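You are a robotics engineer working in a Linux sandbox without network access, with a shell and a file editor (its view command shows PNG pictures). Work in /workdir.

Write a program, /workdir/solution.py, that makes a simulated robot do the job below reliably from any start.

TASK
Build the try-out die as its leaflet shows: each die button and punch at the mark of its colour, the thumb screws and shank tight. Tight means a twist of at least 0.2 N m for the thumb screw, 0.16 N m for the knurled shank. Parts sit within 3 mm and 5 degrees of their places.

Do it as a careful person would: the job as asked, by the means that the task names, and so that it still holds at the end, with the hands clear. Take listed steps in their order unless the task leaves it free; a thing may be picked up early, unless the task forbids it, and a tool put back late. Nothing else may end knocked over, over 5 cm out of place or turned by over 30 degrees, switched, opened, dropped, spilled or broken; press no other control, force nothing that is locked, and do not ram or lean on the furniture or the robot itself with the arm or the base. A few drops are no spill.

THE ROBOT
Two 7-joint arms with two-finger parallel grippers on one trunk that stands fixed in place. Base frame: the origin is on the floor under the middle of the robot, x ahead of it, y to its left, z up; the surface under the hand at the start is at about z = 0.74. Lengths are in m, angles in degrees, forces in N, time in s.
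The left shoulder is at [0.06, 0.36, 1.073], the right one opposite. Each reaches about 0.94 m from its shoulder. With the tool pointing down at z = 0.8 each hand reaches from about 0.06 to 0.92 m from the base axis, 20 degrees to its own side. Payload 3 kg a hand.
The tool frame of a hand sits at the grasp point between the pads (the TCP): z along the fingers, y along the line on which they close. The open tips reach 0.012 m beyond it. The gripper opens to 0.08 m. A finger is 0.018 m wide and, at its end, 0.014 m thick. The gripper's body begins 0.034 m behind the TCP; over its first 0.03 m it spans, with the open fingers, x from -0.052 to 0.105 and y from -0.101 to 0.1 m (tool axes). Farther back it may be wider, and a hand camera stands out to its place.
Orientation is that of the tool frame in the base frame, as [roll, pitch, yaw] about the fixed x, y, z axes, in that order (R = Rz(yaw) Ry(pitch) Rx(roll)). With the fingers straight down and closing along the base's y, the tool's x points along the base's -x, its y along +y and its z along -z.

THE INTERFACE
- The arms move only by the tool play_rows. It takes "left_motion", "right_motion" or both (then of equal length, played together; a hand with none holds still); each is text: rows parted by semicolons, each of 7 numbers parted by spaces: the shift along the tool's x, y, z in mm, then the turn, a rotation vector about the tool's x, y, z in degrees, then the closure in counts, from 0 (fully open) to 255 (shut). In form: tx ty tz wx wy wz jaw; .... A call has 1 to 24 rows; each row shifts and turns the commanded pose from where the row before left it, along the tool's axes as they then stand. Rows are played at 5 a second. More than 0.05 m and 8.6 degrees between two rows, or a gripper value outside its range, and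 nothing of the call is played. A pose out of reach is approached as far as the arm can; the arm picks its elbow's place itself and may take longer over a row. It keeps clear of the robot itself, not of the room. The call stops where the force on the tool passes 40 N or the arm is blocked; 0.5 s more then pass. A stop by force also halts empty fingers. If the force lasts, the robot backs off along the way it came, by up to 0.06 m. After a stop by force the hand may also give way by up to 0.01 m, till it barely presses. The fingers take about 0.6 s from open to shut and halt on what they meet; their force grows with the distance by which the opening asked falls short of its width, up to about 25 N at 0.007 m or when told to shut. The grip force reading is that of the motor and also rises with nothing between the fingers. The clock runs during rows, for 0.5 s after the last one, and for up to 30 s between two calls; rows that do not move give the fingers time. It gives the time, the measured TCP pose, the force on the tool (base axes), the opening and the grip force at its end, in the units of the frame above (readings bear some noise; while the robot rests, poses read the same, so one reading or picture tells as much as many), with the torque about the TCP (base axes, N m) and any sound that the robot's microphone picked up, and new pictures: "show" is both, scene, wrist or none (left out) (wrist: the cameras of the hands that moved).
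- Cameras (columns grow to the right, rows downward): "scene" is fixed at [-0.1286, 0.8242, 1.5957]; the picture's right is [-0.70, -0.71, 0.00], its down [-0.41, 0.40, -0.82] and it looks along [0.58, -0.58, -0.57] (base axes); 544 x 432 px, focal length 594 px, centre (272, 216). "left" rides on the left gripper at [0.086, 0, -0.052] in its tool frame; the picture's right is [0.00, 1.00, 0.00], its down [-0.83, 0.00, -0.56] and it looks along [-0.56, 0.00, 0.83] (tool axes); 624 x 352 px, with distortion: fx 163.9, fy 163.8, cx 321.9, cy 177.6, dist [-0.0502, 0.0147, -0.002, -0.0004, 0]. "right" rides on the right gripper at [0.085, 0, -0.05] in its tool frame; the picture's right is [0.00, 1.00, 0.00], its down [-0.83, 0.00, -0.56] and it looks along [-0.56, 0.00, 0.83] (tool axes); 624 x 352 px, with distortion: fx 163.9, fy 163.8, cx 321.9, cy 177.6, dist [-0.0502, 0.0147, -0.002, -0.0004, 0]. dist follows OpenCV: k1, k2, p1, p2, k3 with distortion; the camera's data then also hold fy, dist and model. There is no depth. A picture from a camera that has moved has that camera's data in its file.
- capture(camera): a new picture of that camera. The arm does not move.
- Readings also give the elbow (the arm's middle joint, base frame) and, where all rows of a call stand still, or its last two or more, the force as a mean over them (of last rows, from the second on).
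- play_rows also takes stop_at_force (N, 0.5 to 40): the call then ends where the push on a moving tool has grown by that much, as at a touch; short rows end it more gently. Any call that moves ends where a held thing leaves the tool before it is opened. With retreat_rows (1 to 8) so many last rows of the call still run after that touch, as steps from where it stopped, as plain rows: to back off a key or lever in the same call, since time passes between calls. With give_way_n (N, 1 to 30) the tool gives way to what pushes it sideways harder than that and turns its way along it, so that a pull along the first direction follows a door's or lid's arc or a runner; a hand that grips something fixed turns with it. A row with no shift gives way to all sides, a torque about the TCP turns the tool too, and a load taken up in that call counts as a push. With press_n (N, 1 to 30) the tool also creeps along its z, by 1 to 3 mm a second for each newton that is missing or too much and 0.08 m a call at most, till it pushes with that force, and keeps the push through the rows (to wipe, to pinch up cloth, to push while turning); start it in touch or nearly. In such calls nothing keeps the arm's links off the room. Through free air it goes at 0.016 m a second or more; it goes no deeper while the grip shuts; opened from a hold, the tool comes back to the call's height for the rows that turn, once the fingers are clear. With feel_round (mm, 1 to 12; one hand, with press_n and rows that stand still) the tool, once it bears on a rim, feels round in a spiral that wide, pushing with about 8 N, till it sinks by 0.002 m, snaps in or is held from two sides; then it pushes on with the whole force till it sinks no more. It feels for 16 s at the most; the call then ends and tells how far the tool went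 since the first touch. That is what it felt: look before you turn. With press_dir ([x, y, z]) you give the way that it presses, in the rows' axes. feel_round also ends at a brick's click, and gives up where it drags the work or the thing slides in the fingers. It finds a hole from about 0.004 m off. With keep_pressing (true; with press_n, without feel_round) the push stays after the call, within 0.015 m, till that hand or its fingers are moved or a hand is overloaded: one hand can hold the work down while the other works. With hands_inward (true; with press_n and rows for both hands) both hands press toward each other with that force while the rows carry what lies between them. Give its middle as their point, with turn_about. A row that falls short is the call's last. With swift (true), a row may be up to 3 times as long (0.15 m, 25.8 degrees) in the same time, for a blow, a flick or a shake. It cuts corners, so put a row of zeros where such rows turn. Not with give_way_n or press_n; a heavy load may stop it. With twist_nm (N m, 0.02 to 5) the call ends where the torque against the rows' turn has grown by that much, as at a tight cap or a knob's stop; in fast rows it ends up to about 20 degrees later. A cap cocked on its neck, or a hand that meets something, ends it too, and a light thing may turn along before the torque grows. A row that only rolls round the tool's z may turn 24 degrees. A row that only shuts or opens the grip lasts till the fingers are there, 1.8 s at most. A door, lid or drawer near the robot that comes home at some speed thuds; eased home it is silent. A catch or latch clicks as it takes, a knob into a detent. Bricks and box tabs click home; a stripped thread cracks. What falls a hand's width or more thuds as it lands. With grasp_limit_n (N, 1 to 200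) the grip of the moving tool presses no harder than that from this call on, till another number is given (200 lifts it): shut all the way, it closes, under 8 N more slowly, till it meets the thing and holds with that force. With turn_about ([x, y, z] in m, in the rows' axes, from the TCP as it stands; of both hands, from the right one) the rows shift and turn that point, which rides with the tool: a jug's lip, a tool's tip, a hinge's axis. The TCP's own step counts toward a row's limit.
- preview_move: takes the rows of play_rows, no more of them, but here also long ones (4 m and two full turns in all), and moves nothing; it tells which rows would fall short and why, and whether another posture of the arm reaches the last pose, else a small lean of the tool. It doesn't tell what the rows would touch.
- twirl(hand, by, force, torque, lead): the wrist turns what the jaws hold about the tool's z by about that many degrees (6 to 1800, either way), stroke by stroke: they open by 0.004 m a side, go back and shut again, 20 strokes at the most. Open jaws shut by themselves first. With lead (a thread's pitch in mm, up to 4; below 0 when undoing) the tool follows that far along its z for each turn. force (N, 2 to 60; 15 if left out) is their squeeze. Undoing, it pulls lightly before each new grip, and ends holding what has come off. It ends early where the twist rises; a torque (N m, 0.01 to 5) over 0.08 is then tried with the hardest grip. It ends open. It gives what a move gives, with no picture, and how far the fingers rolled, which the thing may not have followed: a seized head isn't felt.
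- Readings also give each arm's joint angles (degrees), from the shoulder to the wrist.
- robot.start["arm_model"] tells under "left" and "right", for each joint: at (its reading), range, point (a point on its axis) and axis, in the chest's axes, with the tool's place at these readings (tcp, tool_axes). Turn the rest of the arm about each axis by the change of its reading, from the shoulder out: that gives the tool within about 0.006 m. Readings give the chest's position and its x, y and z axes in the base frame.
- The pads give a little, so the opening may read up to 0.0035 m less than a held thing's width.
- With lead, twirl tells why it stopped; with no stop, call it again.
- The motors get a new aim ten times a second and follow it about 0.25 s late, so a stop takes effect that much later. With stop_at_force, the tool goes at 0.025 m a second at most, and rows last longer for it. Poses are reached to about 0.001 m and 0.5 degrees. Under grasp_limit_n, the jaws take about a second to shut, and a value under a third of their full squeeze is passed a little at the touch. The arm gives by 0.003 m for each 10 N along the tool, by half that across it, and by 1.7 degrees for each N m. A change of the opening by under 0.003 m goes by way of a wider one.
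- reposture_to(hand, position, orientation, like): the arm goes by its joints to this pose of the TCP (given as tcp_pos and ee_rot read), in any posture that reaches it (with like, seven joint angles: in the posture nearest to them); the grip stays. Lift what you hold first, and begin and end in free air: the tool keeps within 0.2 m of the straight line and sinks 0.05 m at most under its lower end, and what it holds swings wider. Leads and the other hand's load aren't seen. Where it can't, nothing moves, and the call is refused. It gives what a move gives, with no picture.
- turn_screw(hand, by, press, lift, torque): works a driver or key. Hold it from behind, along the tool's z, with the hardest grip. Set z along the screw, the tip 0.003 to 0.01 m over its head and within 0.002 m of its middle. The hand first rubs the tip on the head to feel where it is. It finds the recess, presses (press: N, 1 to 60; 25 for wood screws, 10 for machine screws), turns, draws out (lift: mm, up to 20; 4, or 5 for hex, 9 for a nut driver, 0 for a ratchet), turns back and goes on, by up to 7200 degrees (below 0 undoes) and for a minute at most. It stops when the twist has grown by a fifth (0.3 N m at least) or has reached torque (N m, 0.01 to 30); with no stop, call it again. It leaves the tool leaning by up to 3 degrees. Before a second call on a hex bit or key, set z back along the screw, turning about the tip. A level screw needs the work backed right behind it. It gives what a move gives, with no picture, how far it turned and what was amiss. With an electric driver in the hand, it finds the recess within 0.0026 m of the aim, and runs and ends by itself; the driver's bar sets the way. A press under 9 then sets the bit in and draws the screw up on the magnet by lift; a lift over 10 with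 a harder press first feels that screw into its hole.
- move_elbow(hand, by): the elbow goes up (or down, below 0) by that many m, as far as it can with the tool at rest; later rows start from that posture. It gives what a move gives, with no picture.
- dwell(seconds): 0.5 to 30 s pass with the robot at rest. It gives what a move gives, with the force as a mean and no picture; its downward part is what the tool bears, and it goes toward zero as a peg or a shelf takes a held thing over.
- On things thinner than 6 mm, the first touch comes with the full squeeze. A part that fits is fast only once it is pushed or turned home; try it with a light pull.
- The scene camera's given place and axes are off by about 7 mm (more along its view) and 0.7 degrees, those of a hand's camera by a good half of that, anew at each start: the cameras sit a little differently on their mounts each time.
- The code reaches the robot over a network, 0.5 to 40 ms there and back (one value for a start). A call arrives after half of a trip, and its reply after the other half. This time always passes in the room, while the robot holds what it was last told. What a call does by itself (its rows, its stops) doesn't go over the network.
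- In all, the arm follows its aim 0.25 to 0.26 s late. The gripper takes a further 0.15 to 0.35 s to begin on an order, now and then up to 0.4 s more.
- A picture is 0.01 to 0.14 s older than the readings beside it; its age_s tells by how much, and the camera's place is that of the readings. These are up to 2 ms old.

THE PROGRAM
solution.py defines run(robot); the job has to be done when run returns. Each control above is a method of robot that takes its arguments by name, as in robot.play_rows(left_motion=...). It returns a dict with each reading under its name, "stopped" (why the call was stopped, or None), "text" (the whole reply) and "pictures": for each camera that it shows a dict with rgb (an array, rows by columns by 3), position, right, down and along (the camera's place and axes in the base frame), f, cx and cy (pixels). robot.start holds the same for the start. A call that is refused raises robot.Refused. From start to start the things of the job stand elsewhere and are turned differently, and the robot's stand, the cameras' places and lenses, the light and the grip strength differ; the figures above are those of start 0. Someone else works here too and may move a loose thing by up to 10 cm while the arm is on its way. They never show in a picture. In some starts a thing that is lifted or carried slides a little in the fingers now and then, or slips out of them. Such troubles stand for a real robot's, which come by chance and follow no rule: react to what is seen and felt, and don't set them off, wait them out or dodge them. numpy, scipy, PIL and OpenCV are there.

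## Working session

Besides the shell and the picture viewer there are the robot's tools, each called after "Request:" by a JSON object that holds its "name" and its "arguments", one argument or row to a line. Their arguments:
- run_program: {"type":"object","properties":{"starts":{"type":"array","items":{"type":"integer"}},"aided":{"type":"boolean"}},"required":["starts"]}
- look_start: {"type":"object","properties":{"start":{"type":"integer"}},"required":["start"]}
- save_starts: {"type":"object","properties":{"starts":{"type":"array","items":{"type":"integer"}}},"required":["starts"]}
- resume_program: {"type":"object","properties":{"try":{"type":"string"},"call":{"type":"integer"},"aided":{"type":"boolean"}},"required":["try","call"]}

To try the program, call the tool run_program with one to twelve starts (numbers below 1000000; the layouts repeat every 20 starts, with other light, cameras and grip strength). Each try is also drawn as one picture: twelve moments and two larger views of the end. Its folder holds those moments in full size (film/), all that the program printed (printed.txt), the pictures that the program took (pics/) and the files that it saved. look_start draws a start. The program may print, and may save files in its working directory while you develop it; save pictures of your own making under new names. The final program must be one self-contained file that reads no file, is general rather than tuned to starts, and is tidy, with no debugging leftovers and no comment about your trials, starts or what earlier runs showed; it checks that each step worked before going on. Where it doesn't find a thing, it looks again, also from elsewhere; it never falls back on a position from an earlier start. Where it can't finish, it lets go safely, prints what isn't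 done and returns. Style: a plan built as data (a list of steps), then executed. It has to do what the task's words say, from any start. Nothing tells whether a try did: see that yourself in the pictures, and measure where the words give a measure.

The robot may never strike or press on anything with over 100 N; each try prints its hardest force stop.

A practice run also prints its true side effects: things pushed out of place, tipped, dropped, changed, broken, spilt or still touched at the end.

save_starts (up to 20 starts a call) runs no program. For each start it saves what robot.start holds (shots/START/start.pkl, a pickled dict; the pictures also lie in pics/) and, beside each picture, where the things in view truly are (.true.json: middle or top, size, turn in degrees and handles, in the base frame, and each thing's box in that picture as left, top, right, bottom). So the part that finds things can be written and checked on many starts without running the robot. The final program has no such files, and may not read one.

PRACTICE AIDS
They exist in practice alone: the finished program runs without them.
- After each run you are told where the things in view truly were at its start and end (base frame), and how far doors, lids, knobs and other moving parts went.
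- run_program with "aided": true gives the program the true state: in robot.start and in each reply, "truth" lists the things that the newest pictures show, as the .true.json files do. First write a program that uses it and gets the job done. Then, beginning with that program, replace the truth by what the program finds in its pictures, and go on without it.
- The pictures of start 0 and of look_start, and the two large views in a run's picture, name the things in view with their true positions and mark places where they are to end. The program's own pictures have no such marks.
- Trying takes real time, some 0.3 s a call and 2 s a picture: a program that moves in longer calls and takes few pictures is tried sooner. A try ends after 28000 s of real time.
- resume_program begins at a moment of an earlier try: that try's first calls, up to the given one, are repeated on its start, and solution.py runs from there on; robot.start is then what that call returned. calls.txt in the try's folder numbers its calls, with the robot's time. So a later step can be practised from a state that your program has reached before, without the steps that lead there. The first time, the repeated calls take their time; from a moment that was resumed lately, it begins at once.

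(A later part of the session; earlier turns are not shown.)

```bash
cd /workdir; cat src/70_job.py
```

```text
# ------------------------------------------------------------------ the job

@dataclasses.dataclass(frozen=True)
class Seat:
    """Where a part belongs, in mm on the part that carries it."""

    kind: Kind
    carrier: Kind
    x: float
    z: float
    slide: float  # how far it goes down from where it first engages
    fall: float   # how much of that it may go by itself
    thread: float = 0  # how far it is then screwed in

    def pose(self, scene):
        return next(body.pose for body in scene.die if body.kind is self.carrier) @ frame((self.x * MM, 0, self.z * MM))

    def target(self, scene):
        return Target.at(Body(self.kind, self.pose(scene)), self.slide * MM, self.fall * MM)

    def holds(self, part, scene):
        """Whether that part sits here, the right way round."""
        poses = self.target(scene).poses
        off = part.middle - apply(poses[0], part.shape.middle)
        off[2] -= np.clip(off[2], -self.thread * MM, 0)
        turned, tilted = (min(angle_between(part.pose[:3, axis], pose[:3, axis]) for pose in poses) for axis in (0, 2))
        return norm(off) < 2.8 * MM and (tilted < 10 if self.kind.is_round else max(turned, tilted) < 3)


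class Job:
    """The robot at work. Each step checks its outcome and raises Trouble where that is not right."""

    def __init__(self, robot):
        self.robot, self.arms = robot, [Arm(robot, "left"), Arm(robot, "right")]
        self.scene = None
        self.fitted = {}    # the part in each seat
        self.origin = None  # where the part in the hand came from

    # moving

    def travel(self, arm, target):
        """Brings a hand to a pose through free air, once the other one is out of the way."""
        if target is not arm.rest:
            self.rest([other for other in self.arms if other is not arm])
        arm.move(*route(arm, target, self.scene), pace=0.012 if arm.load else 0.03)
        if arm.stopped:
            raise Trouble(arm.stopped)
        arm.raise_elbow()
        arm.settle(target, 4 * MM)
        if mismatch(arm.pose, target) > 8 * MM:
            raise Trouble(f"the {arm.name} hand fell short")

    def rest(self, arms=None):
        for arm in arms or self.arms:
            if not arm.at_rest:
                self.travel(arm, arm.rest)

    def back_off(self, arm):
        """Lifts a hand out from among the things, by the way that keeps it clearest of them."""
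        directions = UP, -arm.pose[:3, 2], UP - arm.pose[:3, 2], UP - self.scene.bench.pose[:3, 0]
        shifts = [0 * UP] + [unit(direction) * run for run in (0.02, 0.04, 0.07, 0.11) for direction in directions]
        ways = [np.array([arm.pose, *along_lines([arm.pose, shifted(arm.pose, shift)], 8 * MM, 8)]) for shift in shifts]
        bodies = self.scene.bodies()
        costs = [np.minimum(crowding(hand(arm.width), way, bodies, True)[1:], 15).sum() / 3 + 20 * norm(shift)
                 for way, shift in zip(ways, shifts)]
        costs += trouble_at(arm, hand(OPEN, 2.5) + hand(arm.width, 2.5), np.array([way[-1] for way in ways]), bodies)
        if np.argmin(costs) and not arm.at_rest:
            arm.play(ways[np.argmin(costs)][1:])

    # looking

    def overview(self, scatter=0.0):
        """Pictures of the whole bench, from over its front edge and from over its middle."""
        bench, views = self.scene.bench.pose, []
        stations = [((-0.21, y, 0.21), yaw) for y, yaw in zip(np.arange(-0.5, 0.51, 0.2), itertools.cycle((-25, 25)))]
        stations += [((0, y, 0.23), -90 if y > 0.05 else 90) for y in np.arange(0.58, -0.5, -0.145)]
        shift = DICE.uniform(-scatter, scatter, 3) * (0.5, 1, 0.2)
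        for arm in self.arms:
            arm.grip(OPEN)
            for place, yaw in stations:
                eye = apply(bench, place + shift)
                if arm is min(self.arms, key=lambda arm: arm.distance(eye)):
                    poses = np.array([frame(eye, bench[:3, :3]) @ turn("z", angle) for angle in (yaw, -yaw, 0)])
                    poses = poses @ DOWN @ frame(-arm.camera.mount[:3, 3])
                    for pose in poses[trouble_at(arm, hand(OPEN, 2.5), poses, self.scene.bodies()) < 3][:1]:
                        self.travel(arm, pose)
                        views.append(arm.look())
        return views

    def look_at(self, place, count=3):
        """Close views of a place, each from another side."""
        arm, views = min(self.arms, key=lambda arm: max(arm.distance(place), 0.7) + 0.08 * arm.at_rest), []
        arm.grip(OPEN)
        for _ in range(count):
            self.travel(arm, viewpoint(arm, place, self.scene, views))
            views.append(arm.look())
        return views

    def survey(self):
        self.scene = Scene([arm.look() for arm in self.arms])
        views = self.overview()
        self.scene.find_fixtures(views)
        self.scene.find_parts(views)

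    def inspect(self, kind, near):
        """The loose part of this kind that is nearest to a place, just seen close up, and the views of it."""
        scene = self.scene
        for _ in range(4):
            if all(part.kind is not kind for part in scene.loose):
                views = self.overview(0.07)
                scene.find_die(views)
                scene.find_parts(views)
            known = [part for part in scene.loose if part.kind is kind]
            if not known:
                break
            expected = min(known, key=lambda part: norm(part.middle - near))
            views = self.look_at(expected.sight)
            if scene.die[0].distance(expected.middle) < 0.1 and norm((expected.middle - scene.die[0].middle)[:2]) < 0.11:
                scene.find_die(views)
            scene.find_parts(views, expected.middle, 0.12)
            for part in sorted(scene.loose, key=lambda part: norm(part.middle - expected.middle)):
                if part.kind is kind and part not in known and norm(part.middle - expected.middle) < 0.04:
                    return part, views
            scene.loose = [part for part in scene.loose if part is not expected]
        raise Trouble(f"no {kind.name} is to be seen")

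    # handling

    def take(self, part, views, transfer):
        """Grips a part, after a last look at it, and lifts it."""
        arm, scene = transfer.arm, self.scene
        arm.grip(transfer.opening)
        self.travel(arm, shifted(transfer.grasp, transfer.shifts[-1]))
        view, before = arm.look(), part.middle
        if likeness(part, [Backdrop(view, scene.bodies(but=[part]))]) < -0.05:
            raise Trouble(f"the {part.kind.name} is no longer where it was")
        align([([part], freedom(1, 1))], [*views, view, view], scene.bodies(), (2, 1.5))
        grasp = shifted(transfer.grasp, part.middle - before)
        way = [shifted(grasp, shift) for shift in transfer.shifts]
        arm.settle(way[-1], 1.2 * MM)
        arm.move(*way[-2::-1], grasp, pace=5 * MM, stop_at_force=8)
        if not arm.stopped:
            arm.settle(grasp, 0.8 * MM)
        if mismatch(arm.pose, grasp) > 3 * MM:
            raise Trouble(f"something is in the way of the fingers at the {part.kind.name}")
        arm.grip(0)
        if not -3.5 * MM < arm.width - transfer.width < 2 * MM:
            arm.grip(transfer.opening)
            raise Trouble(f"the fingers did not close on the {part.kind.name}")
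        offset = (inverse(arm.pose) @ grasp)[:3, 3] * (1, 0, 1)
        arm.load = Body(part.kind, shifted(transfer.hold, offset))
        self.origin = Target.at(part, transfer.shifts[-1][2] - 0.015, 5 * MM)
        scene.loose.remove(part)
        arm.move(*way, pace=4 * MM)
        if arm.stopped:
            raise Trouble(arm.stopped)
        self.check_load(arm)

    def check_load(self, arm):
        """Looks how the part sits in the fingers. Gives the view."""
        view, held = arm.look(), arm.held
        lock_on([held], freedom(1, 0.2, 1, 0.3, 2, 0.2, arm.pose[:3, :3]), [view], [])
        arm.load.pose = inverse(arm.pose) @ held.pose
        return view

    def lower(self, arm, goal, slide, fall):
        """Lowers the held part to a pose, feeling round where it meets a rim. Tells whether it got there."""
        tool = goal @ inverse(arm.load.pose)
        arm.settle(shifted(tool, UP * (slide + 3 * MM)))
        for attempt in range(4):
            if attempt:
                arm.play([arm.pose] * 5, press_n=8, feel_round=4, press_dir=(-arm.pose[2, :3]).tolist())
            rest = arm.pose[2, 3] - tool[2, 3] - fall
            if rest > 0:
                arm.move(shifted(arm.pose, -UP * (rest + 0.5 * MM)), pace=2 * MM, give_way_n=2, stop_at_force=10)
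            if arm.pose[2, 3] - tool[2, 3] - fall < 2 * MM:
                return True
            if not slide:
                break
        return False

    def let_go(self, arm, goal):
        """Opens the fingers a little and lifts them off the part, which is then expected at that pose."""
        part, arm.load = arm.held, None
        arm.grip(min(arm.width + 10 * MM, OPEN))
        self.scene.loose.append(part)
        self.back_off(arm)
        part.pose = goal

    def put(self, arm, place):
        """Brings the held part to a seat or to another target, and lets it go there."""
        scene, name, on_die = self.scene, arm.load.kind.name, isinstance(place, Seat)
        for _ in range(4):
            target = place.target(scene) if on_die else place
            cost, index, fall = plan_release(arm, arm.load.pose, arm.width, target, scene.bodies())
            if cost >= BLOCKED:
                raise Trouble(f"there is no room to put the {name} down as it is held")
            above = shifted(target.poses[index], UP * (target.slide + 0.015))
            self.travel(arm, above @ inverse(arm.load.pose))
            view = self.check_load(arm)
            if on_die:
                scene.confirm_die(view, arm.held)
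                target = place.target(scene)
            if mismatch(above, arm.held.pose) < 8 * MM:
                if self.lower(arm, target.poses[index], target.slide, fall) or not target.slide:
                    return self.let_go(arm, target.poses[index])
                arm.move(shifted(arm.pose, UP * (view.tool - arm.pose)[2, 3]), pace=4 * MM, give_way_n=2)
        raise Trouble(f"the {name} does not go in")

    def push(self, part, transfer):
        """Pushes a part along with the shut fingers."""
        arm, start, (shift,) = transfer.arm, transfer.grasp, transfer.shifts
        arm.grip(0)
        self.travel(arm, shifted(start, UP * 0.04))
        arm.settle(start, 1.2 * MM)
        if not arm.stopped:
            arm.move(shifted(start, shift), shifted(start, shift - unit(shift) * 4 * MM), pace=3 * MM, stop_at_force=15)
            part.pose = shifted(part.pose, (arm.pose - start)[:3, 3] * (1, 1, 0))
        self.back_off(arm)

    def advance(self, part, views, seat=None, waiting=()):
        """Takes a part to its seat, else to an open place, else pushes it free; or first puts aside what is in the way.

        waiting: the parts that this one is in the way of.
        """
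        scene = self.scene
        goals = [(0, seat.target(scene))] if seat else []
        goals += [(7, target) for target in resting_places(part, scene, waiting)]
        others = [other for other in scene.loose if other not in (part, *waiting) and len(waiting) < 2]
        tidied = scene.bodies(but=[part, *others]) + [Body(other.kind, other.pose, movable=True) for other in others]
        for (plan, aim), bodies in itertools.product(((plan_best, goals), (plan_push, scene)), (scene.bodies(but=[part]), tidied)):
            transfer = plan(self.arms, part, aim, bodies)
            if transfer.cost >= BLOCKED:
                continue
            if bodies is tidied:
                for other in in_the_way(transfer, others):
                    return self.advance(*self.inspect(other.kind, other.middle), waiting=(part, *waiting))
            elif transfer.target:
                self.take(part, views, transfer)
                return self.put(transfer.arm, seat if seat and transfer.target is goals[0][1] else transfer.target)
            else:
                return self.push(part, transfer)
        raise Trouble(f"the {part.kind.name} can neither be gripped nor pushed free")

    # the steps

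    def draw_shoe(self):
        """Draws the shoe by its posts to where the hands that bring the parts reach it well."""
        scene, shoe = self.scene, self.scene.die[0]
        for _ in range(3):
            if not (drag := plan_drag(self.arms, scene)):
                return
            post, shift = drag
            grasps, bodies = shifted(SPINS @ DOWN, apply(shoe.pose, post + UP * 0.085)), scene.bodies(but=[shoe])
            costs = np.array([trouble_at(arm, hand(0.03, 2), grasps, bodies)
                              + trouble_at(arm, hand(0.03, 2), shifted(grasps, shift), bodies)
                              + np.abs(grasps[:, :3, 0] @ unit(shift)) + norm(grasps[:, :3, 0] - arm.pose[:3, 0]) / 5
                              for arm in self.arms])
            if costs.min() >= BLOCKED:
                return
            arm, grasp = self.arms[costs.min(1).argmin()], grasps[costs.min(0).argmin()]
            self.travel(arm, shifted(grasp, UP * 0.05))
            scene.find_die([arm.look()])
            top = apply(shoe.pose, post + UP * 0.085)
            if norm(top - grasp[:3, 3]) < 5 * MM:
                arm.grip(0.03)
                arm.move(frame(top, grasp[:3, :3]), pace=5 * MM, stop_at_force=10)
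                arm.grip(0)
                if arm.width > 8 * MM:
                    for by in UP * 7 * MM, shift / 2, shift / 2, -UP * 6 * MM:
                        if not arm.stopped:
                            arm.move(shifted(arm.pose, by), pace=5 * MM)
                    shoe.pose = shifted(shoe.pose, (arm.pose[:3, 3] - top) * (1, 1, 0))
                arm.grip(0.03)
                arm.move(shifted(arm.pose, UP * 0.06), pace=0.01)
            scene.find_die(self.look_at(shoe.pose[:3, 3] + UP * 0.08, 2))

    def fit(self, seat):
        """Goes on till a part is seen to sit in its seat."""
        scene = self.scene
        for _ in range(8):
            part, views = self.inspect(seat.kind, seat.pose(scene)[:3, 3])
            if seat.holds(part, scene):
                scene.loose.remove(part)
                scene.die.append(part)
                part.pose = frame((*part.middle[:2], seat.pose(scene)[2, 3])) @ turn("z", heading(part.pose[:, 0]))
                self.fitted[seat] = part
                return
            self.advance(part, views, seat)
        raise Trouble(f"the {seat.kind.name} does not come to sit in its place")

    def tighten(self, seat, lead, torque):
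        """Twirls a threaded part in till it resists with that torque, and looks whether it is down."""
        scene, part = self.scene, self.fitted[seat]
        top = np.r_[seat.pose(scene)[:2, 3], part.hull[:, 2].max()]
        grasps = shifted(SPINS @ DOWN, top + UP * (1 if part.kind is SCREW else -3) * MM)
        costs = np.array([trouble_at(arm, hand(0.036), grasps, scene.bodies()) + 10 * arm.distance(top)
                          + np.abs(arm.linkage.solve(grasps)[0][:, 6] + 45) / 60 for arm in self.arms])
        arm, grasp = self.arms[costs.min(1).argmin()], grasps[costs.min(0).argmin()]
        self.travel(arm, shifted(grasp, UP * 0.03))
        arm.grip(0.036)
        arm.settle(grasp)
        for _ in range(5):
            if not arm.stopped:
                arm.read(self.robot.twirl(hand=arm.name, by=1080, force=15, torque=torque, lead=lead))
        resists = "torque asked" in (arm.stopped or "")
        self.back_off(arm)
        views = self.look_at(top)
        scene.find_die(views)
        home = shifted(seat.pose(scene), -UP * seat.thread * MM)
        lock_on([part], freedom(0.5, 0.5, 3), views, scene.bodies(), [home])
        if not resists or part.pose[2, 3] > home[2, 3] + 2 * MM:
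            raise Trouble(f"the {part.kind.name} is not tight")

    def recover(self):
        """Puts down what a hand still holds, gets the hands clear and looks where the die stands."""
        calm = contextlib.suppress(Trouble, self.robot.Refused)
        for arm in self.arms:
            for target in [self.origin, *resting_places(arm.held, self.scene)] if arm.load else []:
                with calm:
                    if arm.load and not arm.is_shut:
                        self.put(arm, target)
            with calm:
                if arm.load and not arm.is_shut:
                    arm.move(shifted(arm.pose, UP * (BENCH_Z - arm.pose[2, 3])), pace=4 * MM, stop_at_force=8)
            with calm:
                if arm.load:
                    self.let_go(arm, shifted(arm.held.pose, UP * (BENCH_Z + 0.02 - arm.held.middle[2])))
                elif self.scene:
                    self.back_off(arm)

    def attempt(self, step):
        for _ in range(5):
            try:
                step.action(self, *step.arguments)
                return True
            except (Trouble, self.robot.Refused) as trouble:
                print(f"{step.name}: {trouble}")
                self.recover()
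        return False


Step = collections.namedtuple("Step", "name action arguments", defaults=[()])

SCREW_SEATS = [Seat(SCREW, TOP_PLATE, x, -2, 18, 6, 6) for x in SCREW_HOLES]
SHANK_SEAT = Seat(SHANK, TOP_PLATE, 0, 19, 7, 1, 3)
SEATS = [
    *(Seat(kind, SHOE, x, 14, 8, 4) for kind, x in zip(BUTTONS, STATIONS)),
    *(Seat(COLLAR, SHOE, x, 22, 82, 48) for x in POSTS),
    Seat(GUIDE_PLATE, SHOE, 0, 38, 66, 12),
    *(Seat(SPRING, SHOE, x, 48, 56, 20) for x in POSTS),
    Seat(PUNCH_PLATE, SHOE, 0, 78, 26, 2),
    *(Seat(kind, GUIDE_PLATE, x, 1.5, 51, 8) for kind, x in zip(PUNCHES, STATIONS)),
    Seat(TOP_PLATE, PUNCH_PLATE, 0, 12, 8, 2),
    *SCREW_SEATS,
]
PLAN = [
    Step("find the parts", Job.survey),
    Step("bring the die shoe within reach", Job.draw_shoe),
    *(Step(f"fit the {seat.kind.name}", Job.fit, (seat,)) for seat in SEATS),
    *(Step("tighten the thumb screw", Job.tighten, (seat, 1.0, 0.3)) for seat in SCREW_SEATS),
    Step("fit the knurled shank", Job.fit, (SHANK_SEAT,)),
    Step("tighten the knurled shank", Job.tighten, (SHANK_SEAT, 1.25, 0.25)),
    Step("take the hands away", Job.rest),
]


def run(robot):
    job = Job(robot)
    for index, step in enumerate(PLAN):
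        if not job.attempt(step):
            print("Not done: " + "; ".join(step.name for step in PLAN[index:-1]))
            job.attempt(PLAN[-1])
            return
    print("The die is built.")
```

```bash
cd /workdir; cat dev/logtail.py dev/cheat.py dev/rl.py dev/load.py dev/lg.sh dev/mk.sh dev/par.sh dev/ed.py
```

```text
# ---- dev logging
import pickle as _pk,time as _tm,traceback as _tb,builtins as _bi
np.set_printoptions(precision=2,suppress=True,linewidth=200)
_L=open('log.txt','w');_V=open('views.pkl','wb');_S=dict(t=0,n=0,depth=0,truth=[],job=None,last=None,trouble=[])
def _log(*a): _bi.print('%6.1f'%_S['t'],'  '*_S['depth'],*a,file=_L,flush=True)
def print(*a): _log('PRINT',*a);_S['trouble'].append(' '.join(map(str,a))[:110])
def _pr(p): return '%s y%.1f t%.1f'%((p[:3,3]*1000).round(1),heading(p[:,0]),angle_between(p[:3,2],UP))
def _err(b):
    c=[t for t in _S['truth'] if t['name']==b.kind.name]
    if not c: return f'{b.kind.name} {_pr(b.pose)}'
    t=min(c,key=lambda t:norm(b.middle-t['centre']));return f"{b.kind.name} {_pr(b.pose)} err {((b.middle-t['centre'])/MM).round(1)} trueT {t['tilt']}"
class _R:
    def __init__(s,r): s.r=r;s.start=r.start;s.Refused=r.Refused
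    def __getattr__(s,n):
        def f(**k):
            r=getattr(s.r,n)(**k);_S['t']=r.get('t',_S['t'])
            if n=='capture':
                a=next(a for a in _S['job'].arms if a.name==k['camera']);p=dict(r['pictures'][a.name]);p['rgb']=cv2.imencode('.png',p['rgb'])[1];_S['truth']=r.get('truth') or [];sc=_S['job'].scene
                _pk.dump(dict(arm=a.name,pic=p,tool=a.pose,width=a.width,truth=r.get('truth'),joints=a.joints,t=_S['t'],mount=a.camera.mount,load=a.load and (a.load.kind.name,a.load.pose),
                  scene=sc and [[(b.kind.name,b.pose) for b in g] for g in ([sc.bench],sc.fixtures,sc.die,sc.loose)]),_V);_V.flush();_log('. view',_S['n']);_S['n']+=1
            elif n!='dwell':
                h=k.get('hand') or ('left' if 'left_motion' in k else 'right');o={a:b for a,b in k.items() if 'motion' not in a and a not in('hand','press_dir')};x=[l for l in r['text'].split('\n') if l and not l.startswith(('t:','left_','right_','chest','left joints','right joints','stops so'))]
                _log('.',n[:5],h[0],k.get(h+'_motion','').count(';')+1,*[f'{a[:5]}={b}' for a,b in o.items()],(np.array(r[h+'_tcp_pos'])*1000).round(1),'F',r[h+'_wrist_force'],'w',round(r[h+'_grip_width']*1000,1),*([np.round(r[h+'_joint angles'])] if not o else []),*(['!!']+x if x else []))
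            return r
        return f
def _wrap(owner,name,post=None):
    g=globals();f=g[name] if owner is None else getattr(owner,name)
    def w(*a,**k):
        t=_tm.process_time()
        if not post: _log(name,*[x.kind.name for x in a if hasattr(x,'kind')])
        _S['depth']+=1
        try: r=f(*a,**k)
        finally: _S['depth']-=1
        if post: _log(name,post(r,*a),'(%.1fs)'%(_tm.process_time()-t))
        return r
    if owner is None: g[name]=w
    else: setattr(owner,name,w)
for _n in 'take put let_go recover overview push'.split():
    if hasattr(Job,_n): _wrap(Job,_n)
_wrap(None,'plan_transfer',lambda T,arms,p,*a:_err(p)+(' BLOCKED' if T.cost>=BLOCKED else f' {T.arm.name} cost {T.cost:.1f} lean {angle_between(T.grasp[:3,2],-UP):.0f} hold {_pr(T.hold)} out {(np.array(T.shifts[-1])/MM).round()}'))
_wrap(None,'plan_push',lambda T,*a:f'{T.cost:.1f}'+(f' {_pr(T.grasp)} {(T.shifts[0]/MM).round()}' if T.arm and T.cost<99 else ''))
_wrap(Scene,'confirm_die',lambda r,s,*a:_err(s.die[0]))
_wrap(None,'plan_drag',lambda r,*a:r)
_wrap(None,'plan_release',lambda r,*a:'cost %.1f fall %.0f'%(r[0],r[2]/MM)) if 0 else 0
_wrap(Scene,'find_die',lambda r,s,*a:_err(s.die[0]))
_wrap(Scene,'find_parts',lambda r,s,*a:'missing '+str([k.name for k in (collections.Counter(PARTS)-collections.Counter(b.kind for b in s.die+s.loose)).elements()]))
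_wrap(Job,'check_load',lambda r,j,a,*x:_err(Body(a.load.kind,a.pose@a.load.pose))+' hold '+_pr(a.load.pose))
_wrap(Job,'lower',lambda r,*a:r)
_wrap(Seat,'holds',lambda r,seat,p,sc:f'{r} {_err(p)} off {((p.middle-apply(seat.pose(sc),p.shape.middle))/MM).round(1)}')
_wrap(None,'lock_on',lambda r,b,*a:'%s %.2f'%(b[0].kind.name,r))
def _state(a,**k):
    sc=_S['job'].scene;return dict(arm=a.name,tool=a.pose,width=a.width,opening=a.opening,joints=a.joints,t=_S['t'],load=a.load and (a.load.kind.name,a.load.pose),scene=sc and [[(b.kind.name,b.pose) for b in g] for g in ([sc.bench],sc.fixtures,sc.die,sc.loose)],**k)
_route=route
def route(a,tg,sc):
    try: return _route(a,tg,sc)
    except Trouble: _pk.dump(_state(a,target=tg),_V);raise
_att=Job.attempt
def _a(s,step):
    _log('STEP',step.name,'cpu %.0f'%_tm.process_time());return _att(s,step)
Job.attempt=_a
_init=Job.__init__
def _i(s,r): _S['job']=s;_init(s,r)
Job.__init__=_i
_run=run
def run(robot):
    _pk.dump(dict(robot.start),_V);t=_tm.process_time()
    try: _run(_R(robot))
    except Exception: _log(_tb.format_exc());_S['trouble'].append('CRASH '+_tb.format_exc()[-150:])
    _bi.print('cpu %.0f'%(_tm.process_time()-t),len(_S['trouble']),[x[:60] for x in _S['trouble'][-2:]])


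# ---- dev only: lean on the truth so that later steps can be practised
def _true(kind,near):
    c=[t for t in _S['truth'] if t['name']==kind.name];return min(c,key=lambda t:norm(near-t['centre'])) if c else None
_fp=Scene.find_parts
def _f(s,views,place=None,radius=1.):
    old=min(s.loose,key=lambda p:norm(p.middle-place)) if place is not None else None
    _fp(s,views,place,radius)
    if old is None or norm((old.middle-s.die[0].middle)[:2])>.08: return
    t=_true(old.kind,old.middle) or dict(centre=old.middle)
    if t and norm(old.middle-t['centre'])<.003 and not any(p.kind is old.kind and p is not old and norm(p.middle-t['centre'])<.0018 and p.tilt<4 for p in s.loose):
        _log('CHEAT',[_err(p) for p in s.loose if norm(p.middle-old.middle)<.05]);s.loose=[p for p in s.loose if norm(p.middle-old.middle)>.03]+[Body(old.kind,old.pose if old.tilt<90 else old.pose@likenesses(old.kind)[24])]
    for p in list(s.loose) if _S['truth'] else []:
        t=_true(p.kind,p.middle)
        if norm((p.middle-s.die[0].middle)[:2])<.1 and s.die[0].distance(p.middle*(1,1,0)+UP*.75)<0 and p.kind is not old.kind and not(t and norm(p.middle-t['centre'])<.02): _log('CHEAT ghost',_err(p));s.loose.remove(p)
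Scene.find_parts=_f
exec(open('/workdir/dev/load.py').read())
KINDS={k.name:k for k in (*PARTS,SHOE,TRAY,BOARD,BENCH,UNSEEN)}
class Run:
    def __init__(s,run,n):
        f=open(f'/workdir/runs/{int(run):03d}_start{n}/views.pkl','rb');s.start=pickle.load(f);s.D=[];s.X=[]
        try:
            while 1:
                d=pickle.load(f);(s.D if 'pic' in d else s.X).append(d)
        except Exception: pass
        s.arms={k:Arm(s,k) for k in('left','right')}
    def view(s,i):
        d=s.D[i];p=dict(d['pic']);p['rgb']=cv2.imdecode(p['rgb'],1);c=s.arms[d['arm']].camera;c.mount=[e for e in s.D if e['arm']==d['arm']][-1]['mount']
        v=View(p,c,d['tool'],d['width']);v.d=d;return v
    def scene(s,d):
        if not isinstance(d,dict): d=s.D[d]
        sc=Scene.__new__(Scene);g=[[Body(KINDS[n],p.copy()) for n,p in x] for x in d['scene']];sc.bench=g[0][0];sc.fixtures,sc.die,sc.loose=g[1:];return sc
    def arm(s,d):
        if not isinstance(d,dict): d=s.D[d]
        a=s.arms[d['arm']];a.pose,a.joints,a.width=d['tool'],d['joints'],d['width'];a.opening=d.get('opening',d['width']);a.load=d['load'] and Body(KINDS[d['load'][0]],d['load'][1]);return a
import glob,pickle,sys,time
for f in sorted(glob.glob('/workdir/src/*.py')): exec(compile(open(f).read(),f,'exec'))
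np.set_printoptions(precision=2,suppress=True,linewidth=200)
class Fake: pass
View.rgb=property(lambda v:120*v.light**(1/2.2))
def load(n,run='01[23]',only=None):
    D=pickle.load(open(glob.glob(f'/workdir/runs/{run}_start{n}/data.pkl')[0],'rb'));r=Fake();r.start=D['start'];arms={k:Arm(r,k) for k in('left','right')};views=[]
    for v in D['views']:
        if only and v['tag']!=only: continue
        p=dict(v['pic']);p['rgb']=cv2.imdecode(p['rgb'],1);w=View(p,arms[v['arm']].camera,v['tool'],v['width']);w.d=v;views.append(w)
    truth=[]
    for v in D['views']:
        for t in v['truth'] or []:
            if not any(norm(np.subtract(t['centre'],s['centre']))<.003 and s['name']==t['name'] for s in truth): truth.append(t)
    return arms,views,truth
def overlay(v,bodies,sc=2,about=None,half=40,others=()):
    im=np.clip(v.rgb[...,::-1],0,255).astype('uint8');im=cv2.resize(im,None,fx=sc,fy=sc,interpolation=cv2.INTER_CUBIC)
    for b in bodies:
        X=match_edges(v,b,[*bodies,*others],2)[0]
        for u in (v.project(X)+0.5)*sc-0.5: cv2.circle(im,(int(round(u[0])),int(round(u[1]))),1 if sc>1 else 0,(255,0,255),-1)
    if about is not None:
        u=np.clip(v.project(about),half,(624-half,352-half)).astype(int);im=im[(u[1]-half)*sc:(u[1]+half)*sc,(u[0]-half)*sc:(u[0]+half)*sc]
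    else: im=im[:250*sc]
    return im[::-1,::-1]
def grid(ims,cols):
    while len(ims)%cols: ims.append(ims[0]*0)
    return np.vstack([np.hstack(ims[i:i+cols]) for i in range(0,len(ims),cols)])
def pr(p): return '%s y%.1f t%.1f'%((p[:3,3]*1000).round(1),heading(p[:,1])-90,angle_between(p[:3,2],UP))
def mesh(x,y,z): return np.stack(np.meshgrid(x,y,z,indexing='ij'),-1)
PAL=np.array([(90,90,90),(140,120,100),(60,120,60),(160,60,20),(190,190,150),(60,20,60),(0,100,255),(0,200,230),(0,0,200),(0,0,0),(255,255,255)]+[(255,0,255)]*5,'uint8')
def seg(v,sc=2,about=None,half=40):
    im=(v.colours.astype('f').T@PAL[:11]).reshape(352,624,3).astype('uint8');im=cv2.resize(im,None,fx=sc,fy=sc,interpolation=cv2.INTER_NEAREST)
    if about is not None:
        u=np.clip(v.project(about),half,(624-half,352-half)).astype(int);im=im[(u[1]-half)*sc:(u[1]+half)*sc,(u[0]-half)*sc:(u[0]+half)*sc]
    else: im=im[:250*sc]
    return im[::-1,::-1]
def strip(views,p,n=7,half=30,sc=3,bodies=()):
    vs=sorted([v for v in views if v.frames(v.project(p)) and v.behind_hand(unit(p-v.eye)[None])[0]>1],key=lambda v:norm(v.eye-p))[:n]
    a=[overlay(v,bodies,sc,p,half) for v in vs];b=[seg(v,sc,p,half) for v in vs];z=[np.zeros((2*half*sc,2*half*sc,3),'uint8')]*(n-len(a));return a+z+b+z
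# usage: lg.sh run start from to [q]   (q: hide motion lines)
f=/workdir/runs/$1_start$2/log.txt
sed -e 's/\(left\|right\) joints allow[^]]*\]//; s/stops so far: [0-9]*, the hardest at [0-9]* N//; s/!! *$//; s/the force on the tool//; s/(the readings.*//; s/; the commanded.*//; s/  */ /g; s/\. / /g; s/ ([0-9].[0-9]s)$//' $f | awk -v a=$3 -v b=$4 '$1>=a && $1<=b' | grep -v 'lock_on.*0\.[5-9]\|holds False\|missing \[\]' | { if [ -n "$5" ]; then grep -v ' view [0-9]' | grep -v 'play_[^!]*$\|move_\|find_die\|confirm_\|let_go$\|put$'; else cat; fi; } | cut -c1-170
cd /workdir; cat src/*.py dev/logtail.py "$@" > solution.py; python -m py_compile solution.py
# par.sh script: all 20 layouts on two CPUs
export OMP_NUM_THREADS=1; cd /workdir
s=$1; shift; L=${*:-0 1 2 3 4 5 6 7 8 9 10 11 12 13 14 15 16 17 18 19}
echo $L | tr ' ' '\n' | xargs -P2 -I{} sh -c "python dev/$s {} > /tmp/par_{}.txt 2>&1"
for n in $L; do cut -c1-800 /tmp/par_$n.txt; done
def ed(f,*pairs):
    import glob
    f=glob.glob(f'/workdir/src/{f}*')[0] if '/' not in f else f;s=open(f).read()
    for a,b in zip(pairs[::2],pairs[1::2]):
        if isinstance(a,tuple):
            i=s.index(a[0]);j=s.index(a[1],i+1) if a[1] else len(s);s=s[:i]+b+s[j:]
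        else:
            assert a in s,a;s=s.replace(a,b)
    open(f,'w').write(s)
```

```bash
cd /workdir; cat dev/train.py dev/label.py dev/export.py; ls data/img | wc -l; ls data/img | sed 's/[-_][0-9]*\(_l\)\?\.png//' | sort | uniq -c | awk '{printf "%s:%s ",$2,$1}'
```

```text
import numpy as np,cv2,glob,sys,time,pickle,os
from scipy.linalg.blas import sgemm
cv2.setNumThreads(0)
def acc(a,b,c): sgemm(1.,b.T,a.T,1.,c.T,overwrite_c=1)
class Net:
    def __init__(s,C,share):
        r=np.random.default_rng(0);s.down=[1,2,3,3,3] if share else [1,2,3,7,8];s.up=[6,5,4,4] if share else [6,5,4,9]
        s.W=[(r.normal(size=(9,12 if i==0 else C,C))*np.sqrt((2 if i not in(4,5,6,9) else 1)/(9*(12 if i==0 else C)))).astype('f') for i in range(7 if share else 10)]+[(r.normal(size=(C,13))*.1).astype('f')]
        s.b=[np.zeros(w.shape[-1],'f') for w in s.W]
    def conv(s,x,i):
        N,H,W,C=x.shape;p=np.zeros((N,H+2,W+2,C),'f');p[:,1:-1,1:-1]=x;p=p.reshape(-1,C);w=s.W[i];O=w.shape[-1];m=len(p)-2*(W+3)
        y=np.empty((len(p),O),'f');y[:]=s.b[i];off=[a*(W+2)+b for a in range(3) for b in range(3)]
        for a in range(0,m,4096):
            e=min(m,a+4096)
            for k,o in enumerate(off): acc(p[o+a:o+e],w[k],y[a:e])
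        y=np.maximum(y.reshape(N,H+2,W+2,O)[:,:H,:W],0)
        def back(g):
            G=np.zeros((N,H+2,W+2,O),'f');np.multiply(g,y>0,out=G[:,:H,:W]);G=G.reshape(-1,O);s.gb[i]+=np.ones(len(G),'f')@G;d=np.zeros_like(p);wt=np.ascontiguousarray(w.transpose(0,2,1))
            for a in range(0,m,4096):
                e=min(m,a+4096)
                for k,o in enumerate(off):
                    s.gW[i][k]+=p[o+a:o+e].T@G[a:e]
                    if i: acc(G[a:e],wt[k],d[o+a:o+e])
            return d.reshape(N,H+2,W+2,C)[:,1:-1,1:-1]
        return y,back
    def level(s,x,l):
        a,b1=s.conv(x,s.down[l])
        if l==4: return a,b1
        c,b2=s.level(pool(a)*.25,l+1);y,b3=s.conv(a+up(c),s.up[l])
        def back(g):
            g=b3(g);return b1(g+up(b2(pool(g))*.25))
        return y,back
    def __call__(s,x):
        a,b1=s.conv(x,0);h,b2=s.level(a,0);hf=h.reshape(-1,h.shape[-1])
        def back(g):
            s.gW=[np.zeros_like(w) for w in s.W];s.gb=[np.zeros_like(w) for w in s.b]
            s.gW[-1]+=(g@hf).T;s.gb[-1]+=g.sum(1);b1(b2((g.T@s.W[-1].T).reshape(h.shape)))
        return s.W[-1].T@hf.T+s.b[-1][:,None],back
def pool(a): a=a[:,::2]+a[:,1::2];return a[:,:,::2]+a[:,:,1::2]
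def up(a): return a.repeat(2,2).repeat(2,1)
MIX=np.array([[1/3,4,0],[1/3,-4,-4],[1/3,0,4]],'f')
def feats(rgb):
    x=np.log((rgb+10)/100).astype('f')@MIX;return np.concatenate([x[:,i::2,j::2] for i in(0,1) for j in(0,1)],-1)
PW=np.array([0,0,0,.15,.25,.3,.1,.8,.5,2,2])
class Stream:
    def __init__(s,files,r,size=2500):
        s.F,s.r,s.pool=files,r,[]
        while len(s.pool)<size: s.more()
    def more(s):
        r=s.r;a=cv2.imread(s.F[r.integers(len(s.F))],-1);c=a[::2,::2,3]&15;p=PW*np.bincount(c.ravel(),minlength=16)[:11]**.5;p[0]=25
        for j in r.choice(11,int(np.clip(p.sum()/14,3,12)),p=p/p.sum()):
            y,x=divmod(r.choice(np.flatnonzero(c==j)),312) if j else (r.uniform(0,130),r.uniform(0,312));s.pool.append((a,2*x,2*y))
    def batch(s,n,Z=128):
        r=s.r;X=[];Y=[];size=len(s.pool)
        for _ in range(n):
            a,x,y=s.pool.pop(r.integers(len(s.pool)));z=int(Z*np.exp(r.uniform(-.3,.25))) if r.random()<.3 else Z
            x=int(np.clip(x+r.uniform(-45,45)-z/2,0,624-z));y=int(np.clip(y+r.uniform(-45,45)-z/2,0,352-z));a=a[y:y+z,x:x+z];im=a[...,:3].astype('f')/.8;l=np.ascontiguousarray(a[...,3])
            if z!=Z: im=np.maximum(cv2.resize(im,(Z,Z),interpolation=cv2.INTER_CUBIC),0);l=cv2.resize(l,(Z,Z),interpolation=cv2.INTER_NEAREST_EXACT)
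            if r.random()<.3: im=cv2.GaussianBlur(im,(0,0),r.uniform(.3,1))
            m=(im@np.full((3,1),1/3,'f'));im=np.maximum(m+(im-m)*np.float32(np.exp(r.normal()*.08)),0)
            im=120*cv2.pow(im/120,float(np.exp(r.normal()*.06)))*np.exp(r.normal()*.15+r.normal(size=3)*.012).astype('f')
            if r.random()<.3: im=np.maximum(im+r.standard_normal(im.shape,'f')*np.float32(r.uniform(0,2.5)),0)
            if r.random()<.5: im,l=im[:,::-1],l[:,::-1]
            if r.random()<.4: q=r.integers(4);im,l=np.rot90(im,q),np.rot90(l,q)
            X.append(im);Y.append(l)
        while len(s.pool)<size: s.more()
        s.pool=s.pool[:size+12] if len(s.pool)<2600 else s.pool[:2500]
        return feats(np.array(X)),quarters(np.array(Y))
def quarters(Y): return np.array([Y[:,i::2,j::2].ravel() for i in(0,1) for j in(0,1)])
CW=np.array([.5,1,1,1,1,1,1,2.5,2,3.5,3.5,0,0,0,0,0],'f')
def loss(z,Y):
    p=np.exp(z[:11]-z[:11].max(0));p/=p.sum(0);i=np.arange(Y.shape[1]);C=Y&15;W=CW[C]/4;g=np.zeros_like(z);g[:11]=p*W.sum(0);L=0
    for y,c,w in zip(Y,np.minimum(C,10),W):
        g[c,i]-=w;m=np.flatnonzero((c>=7)&(w>0));g[11:,m]+=.4*(1/(1+np.exp(-np.clip(z[11:,m],-20,20)))-np.array([y[m]&16>0,y[m]&32>0]))
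    return -4*(w*np.log(p[c,i]+1e-9)).mean(),g/len(i)
def evaluate(net,F):
    M=np.zeros(16*11)
    for f in F:
        a=cv2.imread(f,-1)[None,:,8:-8];z=net(feats(a[...,:3].astype('f')/.8))[0][:11].argmax(0);Y=quarters(a[...,3])&15;ok=(Y==Y[0]).all(0);M+=np.bincount(Y[0,ok].astype(int)*11+z[ok],minlength=176)
    M=M.reshape(16,11)[:11];return 'rec '+' '.join('%.0f'%v for v in 100*np.diag(M)/(M.sum(1)+1))+' prec '+' '.join('%.0f'%v for v in 100*np.diag(M)/(M.sum(0)+1))
if __name__=='__main__':
    name,C,share,secs,lr=sys.argv[1],int(sys.argv[2]),int(sys.argv[3]),float(sys.argv[4]),float(sys.argv[5]);net=Net(C,share)
    if len(sys.argv)>6: net.W,net.b=pickle.load(open(sys.argv[6],'rb'))
    F=sorted(glob.glob('/workdir/data/img/*.png'));V=F[5::len(F)//60];r=np.random.default_rng(int(time.time()));F=[f for f in F if f not in V]
    T=Stream(F+[f for f in F if os.environ.get('MORE','@') in f]*3,r)
    P=net.W+net.b;m=[0*p for p in P];v=[0*p for p in P];t0=time.process_time();it=0;Ls=[];nxt=.2
    while (u:=(time.process_time()-t0)/secs)<1:
        x,y=T.batch(6);z,back=net(x);L,g=loss(z,y);back(g);it+=1;Ls.append(L);a=lr*min(1,it/200)*min(1,(1.003-u)*1.3);G=net.gW+net.gb
        k=min(1,1/np.sqrt(sum(float((g*g).sum()) for g in G)))
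        for p,g,mm,vv in zip(P,G,m,v):
            g=g*np.float32(k);mm+=.1*(g-mm);vv+=.005*(g*g-vv);p-=np.float32(a)*(mm/(np.sqrt(vv/np.float32(1-.995**it))+1e-8)+.02*p*(p.ndim>1))
            if it%50==0: mm[np.abs(mm)<1e-15]=0;vv[vv<1e-25]=0
        if u>nxt: nxt+=.2;print(it,'%.3f'%np.mean(Ls[-500:]),evaluate(net,V),flush=True);pickle.dump((net.W,net.b),open(f'/workdir/data/{name}.net','wb'))
    print(it,'%.3f'%np.mean(Ls[-500:]),evaluate(net,V));pickle.dump((net.W,net.b),open(f'/workdir/data/{name}.net','wb'))
# label.py N (survey data of layout N) | RUN_START (an aided run)
exec(open('/workdir/dev/t9.py').read().split("if __name__")[0])
exec(open('/workdir/dev/rl.py').read().split('\n',1)[1])
recognise=lambda rgb:(None,None)
def labels(v,B,unsure=()):
    "class + 16*bright + 32*bore; 15 = ignore"
    rays=v.camera.rays@v.pose[:3,:3].T.astype('f');eye=v.eye;depth=np.full(len(rays),np.inf,'f');lab=np.zeros(len(rays),'uint8')
    for b in B+[Body(BARE_STEEL[b.kind],b.pose) for b in B if b.kind in BARE_STEEL]:
        d=b.hit(eye,rays);m=d<depth+1e-6
        if not m.any(): continue
        depth[m]=d[m];c=np.full(m.sum(),b.kind.colour,'uint8')
        if b.kind.is_round:
            L=apply(inverse(b.pose),eye+rays[m]*d[m,None]);side=np.zeros(len(L),bool)
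            for x,y,z0,z1,r in b.shape.rounds: side|=(np.abs(norm(L[:,:2])-r)<5e-5)&(L[:,2]>z0)&(L[:,2]<z1)
            n=np.where(side[:,None],unit(L*(1,1,0)),UP)@b.pose[:3,:3].T;R=rays[m]
            c+=(16*((R-2*np.sum(R*n,1)[:,None]*n)[:,2]>0)).astype('uint8')
            for x,y,z0,z1,r in b.shape.holes: c+=(32*(~side&(norm(L[:,:2])<r)&(L[:,2]<z1+1e-4))).astype('uint8')
        if b.kind is LEAFLET_STAND: c[apply(inverse(b.pose),eye+rays[m]*d[m,None])[:,0]>.002]=15
        lab[m]=c
    for b in unsure: lab[b.hit(eye,rays,.004)<depth]=15
    lab[v.fingers.hit(eye,rays,2.5*MM)<depth-.004]=15;lab[v.fingers.hit(eye,rays,0)<depth]=15;lab[v.fingers.hit(eye,rays,-2.5*MM)<depth]=0
    lab[rays@v.tool[:3,2]<.33]=15
    return lab.reshape(v.rgb.shape[:2])
def pack(v): return np.clip(v.rgb*.8+.5,0,255).astype('uint8')
@functools.cache
def blob(r): return Kind('x',0,Shape(rounds=[(0,0,-r,r,r)]))
def run_bodies(R):
    "for each view: (view, sure bodies, unsure bodies) or None"
    C=collections.defaultdict(list);last=R.scene(len(R.D)-1)
    for i,d in enumerate(R.D):
        for n,p in [x for g in (d['scene'] or [])[2:] for x in g]: C[n].append(Body(KINDS[n],p))
        for e in R.D[max(i-1,0):i+2]:
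            if e['load'] and d['load']: C[e['load'][0]].append(Body(KINDS[e['load'][0]],d['tool']@e['load'][1]))
    for i,d in enumerate(R.D):
        if len(d['truth'] or [])<16: yield None;continue
        v=R.view(i);B=last.room[:2]+last.fixtures;U=[];T=list(d['truth'])
        for t in T:
            if t['name'] not in KINDS: continue
            k=KINDS[t['name']];c=np.array(t['centre']);dt=lambda b:min(abs(b.tilt-t['tilt']),abs(180-b.tilt-t['tilt']) if k.ends_alike else 99)
            near=[b for b in C[k.name] if norm(b.middle-c)<.002 and dt(b)<4 and (k.is_round or abs(wrapped(heading(b.pose[:,0])-t['yaw'],180))<2)]
            if t['tilt']<=1 or t['tilt']>=179: B.append(Body(k,frame(c)@turn('z',t['yaw'])@turn('x',180*(t['tilt']>90))@frame(-k.shape.middle)))
            elif near: B.append(Body(k,min(near,key=lambda b:norm(b.middle-c)+dt(b)*MM/3).pose))
            elif t['tilt']<=4: B.append(Body(k,frame(c)@turn('z',t['yaw'])@frame(-k.shape.middle)))
            else: U.append(Body(blob(round(k.shape.reach/MM)),frame(c)))
        if all(t['name']!=SHANK.name for t in T):
            if d['load'] and d['load'][0]==SHANK.name: B.append(Body(SHANK,d['tool']@d['load'][1]))
            else:
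                w=[Body(SHANK,p) for e in R.D[i:i+(4 if d['scene'] and d['scene'][3] else 30)] if e['scene'] for g in e['scene'][2:] for n,p in g if n==SHANK.name]
                w=w or [Body(SHANK,p) for e in R.D[:i] if e['scene'] for g in e['scene'][2:] for n,p in g if n==SHANK.name][-1:]
                if not w: yield None;continue
                if norm(w[0].middle-w[-1].middle)<.003: B.append(w[-1])
                else: U+=[w[0],w[-1]]
        for b in B[4:]:
            if norm(b.middle-v.eye)<.25: align([([b],freedom(.3,.3,.2,yaw=.3))],[v],B,(2,1.5,1.5))
        yield v,B,U
if __name__=='__main__':
  for n in sys.argv[1:]:
    if '_' in n:
        r,s,*T=n.split('_');R=Run(r,s);T=float(T[0]) if T else 1e9;o=[];seen=[]
        for x in run_bodies(R):
            if x and x[0].d['t']>T: break
            if x: o.append(np.dstack([pack(x[0]),labels(*x)]))
        [cv2.imwrite(f'data/img/r{r}_{s}-{i:03d}.png',a) for i,a in enumerate(o)];print(n,len(R.D),len(o))
    else:
        arms,views,S,G=scene_of(int(n),None);B=S.room[:2]+S.fixtures+S.die+G
        if n=='11': next(g for g in G if g.kind is SHANK).pose=frame((.681,.114,.752))
        [cv2.imwrite(f'data/img/s{n}-{i:03d}.png',np.dstack([pack(v),labels(v,B)])) for i,v in enumerate(views)]
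import pickle,sys,numpy as np,zlib,base64,textwrap
W,b=pickle.load(open(sys.argv[1],'rb'));v=np.concatenate([x.ravel() for p in zip(W,b) for x in p]);q=np.rint(np.arcsinh(v*10)*20);assert abs(q).max()<128
t=base64.b64encode(zlib.compress(q.astype('int8').tobytes(),9)).decode();L=[t[i:i+120] for i in range(0,len(t),120)]
open('/workdir/src/90_network.py','w').write('\n\n# ------------------------------------------------------------------ the weights of network(), packed\n\nNETWORK = """\n'+'\n'.join(L)+'\n"""\n');print(len(v),len(L),v.std())
1796
r14_20:140 r14_32:109 r14_35:82 r15_24:49 r15_32:86 r15_35:219 r15_40:194 s0:46 s1:46 s10:46 s11:46 s12:46 s13:48 s14:46 s15:46 s16:46 s17:46 s18:46 s19:46 s2:46 s3:42 s4:46 s5:46 s6:46 s7:46 s8:45 s9:46 
```

```bash
cd /workdir; sh dev/lg.sh 016 26 1130 1240 | head -70
```

```text
1130.2  play_ l 9 stop_=8 [604.9 421.2 756.1] F [0.1, 0.4, -0.3] w 29.1
1131.3  play_ l 1 [604.9 421.3 756.1] F [-0.5, 1.5, 0.1] w 13.8 [ -25 37 18 119 -20 35 -172.]
1133.8  play_ l 10 [605.7 420.6 784.7] F [0.7, -0.8, -0.3] w 13.8 [ -26 33 19 120 -19 38 -172.]
1134.8  view 140
1134.8 check_load gold punch [551.1 418.9 774.3] y179.4 t85.2 err [ 0.4 -0.4 1.7] trueT 86 hold [-52.8 0.3 17.5] y-179.1 t102.3
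1134.8 put gold punch
1140.6  play_ l 24 [631.7 263.5 901.8] F [0.2, -0.3, -0.5] w 13.8 [ -4 22 21 116 -40 54 -134.]
1145.9  play_ l 24 [629.6 -20.9 899.4] F [-0.1, -0.5, -0.9] w 13.8 [ 31 34 15 109 -102 60 -56.]
1147.8  play_ l 7 [628.7 -89.2 899.6] F [0.4, -0.7, -1.1] w 13.8 [ 36 39 13 105 -120 63 -37.]
1148.8  view 141
1148.8 check_load gold punch [635.4 -89 844.1] y-176.8 t0.5 err [-1.8 -0.1 0.5] trueT 1 hold [-52.8 0.4 18.2] y-179.1 t102.6
1148.8 confirm_die die shoe [641 -62.9 740 ] y78.4 t0.0 err [-0 0.1 -0.5] trueT 0
1150.6  play_ l 5 stop_=10 [630.6 -86.1 889.5] F [0.4, 0.2, 0.3] w 13.8
1151.3  play_ l 1 stop_=10 [629.3 -87.3 888.4] F [-0.8, 0.8, -0.7] w 13.8
1152.0  play_ l 1 stop_=10 [629.5 -87.1 889.1] F [-0.5, -0.2, -0.4] w 13.8
1157.3  play_ l 24 give_=2 stop_=10 [628.8 -87.4 843.7] F [-1.8, -0.3, -0.7] w 13.8
1158.2  play_ l 2 give_=2 stop_=10 [628.7 -87.5 843.2] F [-0.5, -1.2, 2.4] w 13.8
1158.2 lower True
1158.2 let_go
1159.3  play_ l 1 [629.5 -87.3 842.3] F [0.3, 0.0, 0.0] w 23.9 [ 37 46 12 102 -123 64 -33.]
1161.4  play_ l 7 [604.9 -88.4 873.1] F [-0.3, 0.1, 0.7] w 23.9 [ 38 40 13 108 -120 65 -33.]
1162.9  play_ l 1 [605 -88.4 873.1] F [-0.9, 0.6, 0.7] w 79.9 [ 38 40 13 108 -120 65 -33.]
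1166.1  play_ l 13 [ 575.1 -122.5 884.5] F [-0.8, -0.6, 0.5] w 79.9 [ 11 49 42 87 -36 58 -88.]
1167.3  move_ l 1 by=0.02826770711177118 [ 575.4 -122.7 885.1] F [0.6, -0.2, -0.3] w 79.9
1168.4  view 142
1170.3  play_ l 6 [ 565.5 -158 884.4] F [0.7, 0.5, 0.0] w 79.9 [ 26 47 27 82 -23 57 -122.]
1171.3  view 143
1173.5  play_ l 7 [665.4 -85.3 884.9] F [0.9, 0.0, -0.2] w 79.9 [ 19 52 25 72 -22 61 -133.]
1174.5  view 144
1174.5 find_die die shoe [641 -63 740.] y78.4 t0.0 err [-0 0 -0.5] trueT 0
1174.5 holds True gold punch [636.2 -87.4 779.2] y-176.6 t0.0 err [ 0.2 -0.4 -0.3] trueT 0 off [ 0.2 -0.4 -0.3]
1174.5 STEP fit the black punch cpu 194
1185.2  play_ l 15 [661.5 277.7 855.7] F [-0.5, -0.1, 0.5] w 79.9 [ -15 30 24 114 -18 40 -160.]
1186.2  view 145
1188.6  play_ l 8 [630.9 276.8 861.2] F [0.4, 0.5, 1.0] w 79.9 [ -9 24 17 122 -11 36 -119.]
1189.6  view 146
1191.8  play_ l 7 [751.2 300.6 858.7] F [0.2, -0.1, 0.2] w 79.9 [ -8 41 15 92 -13 49 -122.]
1192.8  view 147
1192.8 plan_transfer black punch [730.1 277.4 754.1] y60.0 t0.0 err [ 0.1 -0.6 0.6] trueT 0 left cost 2.6 lean 0 hold [-0 0 58.] y180.0 t180.0 out [ 0 0 60.]
1192.8 take black punch
1198.0  play_ l 1 [751.4 301 858.6] F [0.0, -0.2, 0.1] w 28.3 [ -8 41 15 92 -13 49 -122.]
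1200.2  play_ l 8 [730.8 275.5 871.6] F [0.0, -0.3, -0.5] w 28.3 [ 2 36 6 97 -5 47 -80.]
1201.2  view 148
1202.2  play_ l 1 stop_=10 [728.8 277.9 873.6] F [-0.2, -0.4, 0.2] w 28.3
1202.9  play_ l 1 stop_=10 [729.9 277.6 871.6] F [0.3, -1.2, 0.4] w 28.3
1206.2  play_ l 14 stop_=8 [729.4 277.8 811.8] F [0.3, -0.2, -0.3] w 28.3
1206.9  play_ l 1 stop_=10 [730.4 276.8 812 ] F [0.5, 0.1, -0.1] w 28.3
1208.0  play_ l 1 [730.1 276.7 811.9] F [-1.9, 1.1, 0.0] w 24.0 [ 2 42 6 97 -6 42 -79.]
1209.1  play_ l 1 [730.9 277.3 811.9] F [0.6, -0.4, -0.3] w 29.0 [ 2 42 6 96 -6 42 -79.]
1209.1 PRINT fit the black punch: the fingers did not close on the black punch
1209.1 recover
1210.8  play_ l 5 [731 277.6 830.4] F [0.6, 0.0, 0.1] w 29.0 [ 1 40 6 97 -6 43 -79.]
1212.5  play_ l 1 [731 277.7 830.3] F [1.2, -0.1, -0.4] w 79.7 [ 1 40 6 97 -6 43 -79.]
1214.1  play_ l 5 [729.7 207.2 859.6] F [0.6, -0.2, -0.1] w 79.7 [ 6 39 7 94 -6 47 -73.]
1215.1  view 149
1217.9  play_ l 10 [704.1 180.4 860.1] F [-0.6, 0.6, -0.1] w 79.7 [ -2 38 19 99 -16 46 -124.]
1218.9  view 150
1221.0  play_ l 7 [757.2 292.6 858.1] F [0.4, 0.0, 0.0] w 79.7 [ -9 43 18 90 -16 50 -136.]
1222.0  view 151
1222.0 plan_transfer black punch [729.7 277.3 754 ] y60.0 t0.0 err [-0.3 -0.7 0.5] trueT 0 left cost 2.8 lean 0 hold [-0 0 58.] y180.0 t180.0 out [ 0 0 60.]
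1222.0 take black punch
1227.5  play_ l 1 [757.2 292.4 857.8] F [0.2, 0.6, 0.7] w 29.2 [ -9 43 18 90 -16 50 -136.]
1230.0  play_ l 10 [729.7 277.6 873.7] F [-0.4, 0.2, 0.3] w 29.2 [ 1 36 7 98 -5 47 -80.]
1231.0  view 152
1232.1  play_ l 1 stop_=10 [729.6 277.7 871.7] F [-0.7, -0.2, -0.1] w 29.2
1235.4  play_ l 14 stop_=8 [729.5 278.2 810.9] F [-0.3, 0.3, -0.2] w 29.2
1236.1  play_ l 1 stop_=10 [730.1 277.5 812.5] F [0.1, -0.3, 0.0] w 29.2
1237.2  play_ l 1 [730.2 277.6 812.4] F [0.4, 0.3, -0.3] w 23.7 [ 2 42 6 97 -6 42 -79.]
1238.3  play_ l 1 [730.2 277.6 812.4] F [0.1, 0.0, 0.3] w 28.7 [ 2 42 6 97 -6 42 -79.]
1238.3 PRINT fit the black punch: the fingers did not close on the black punch
```

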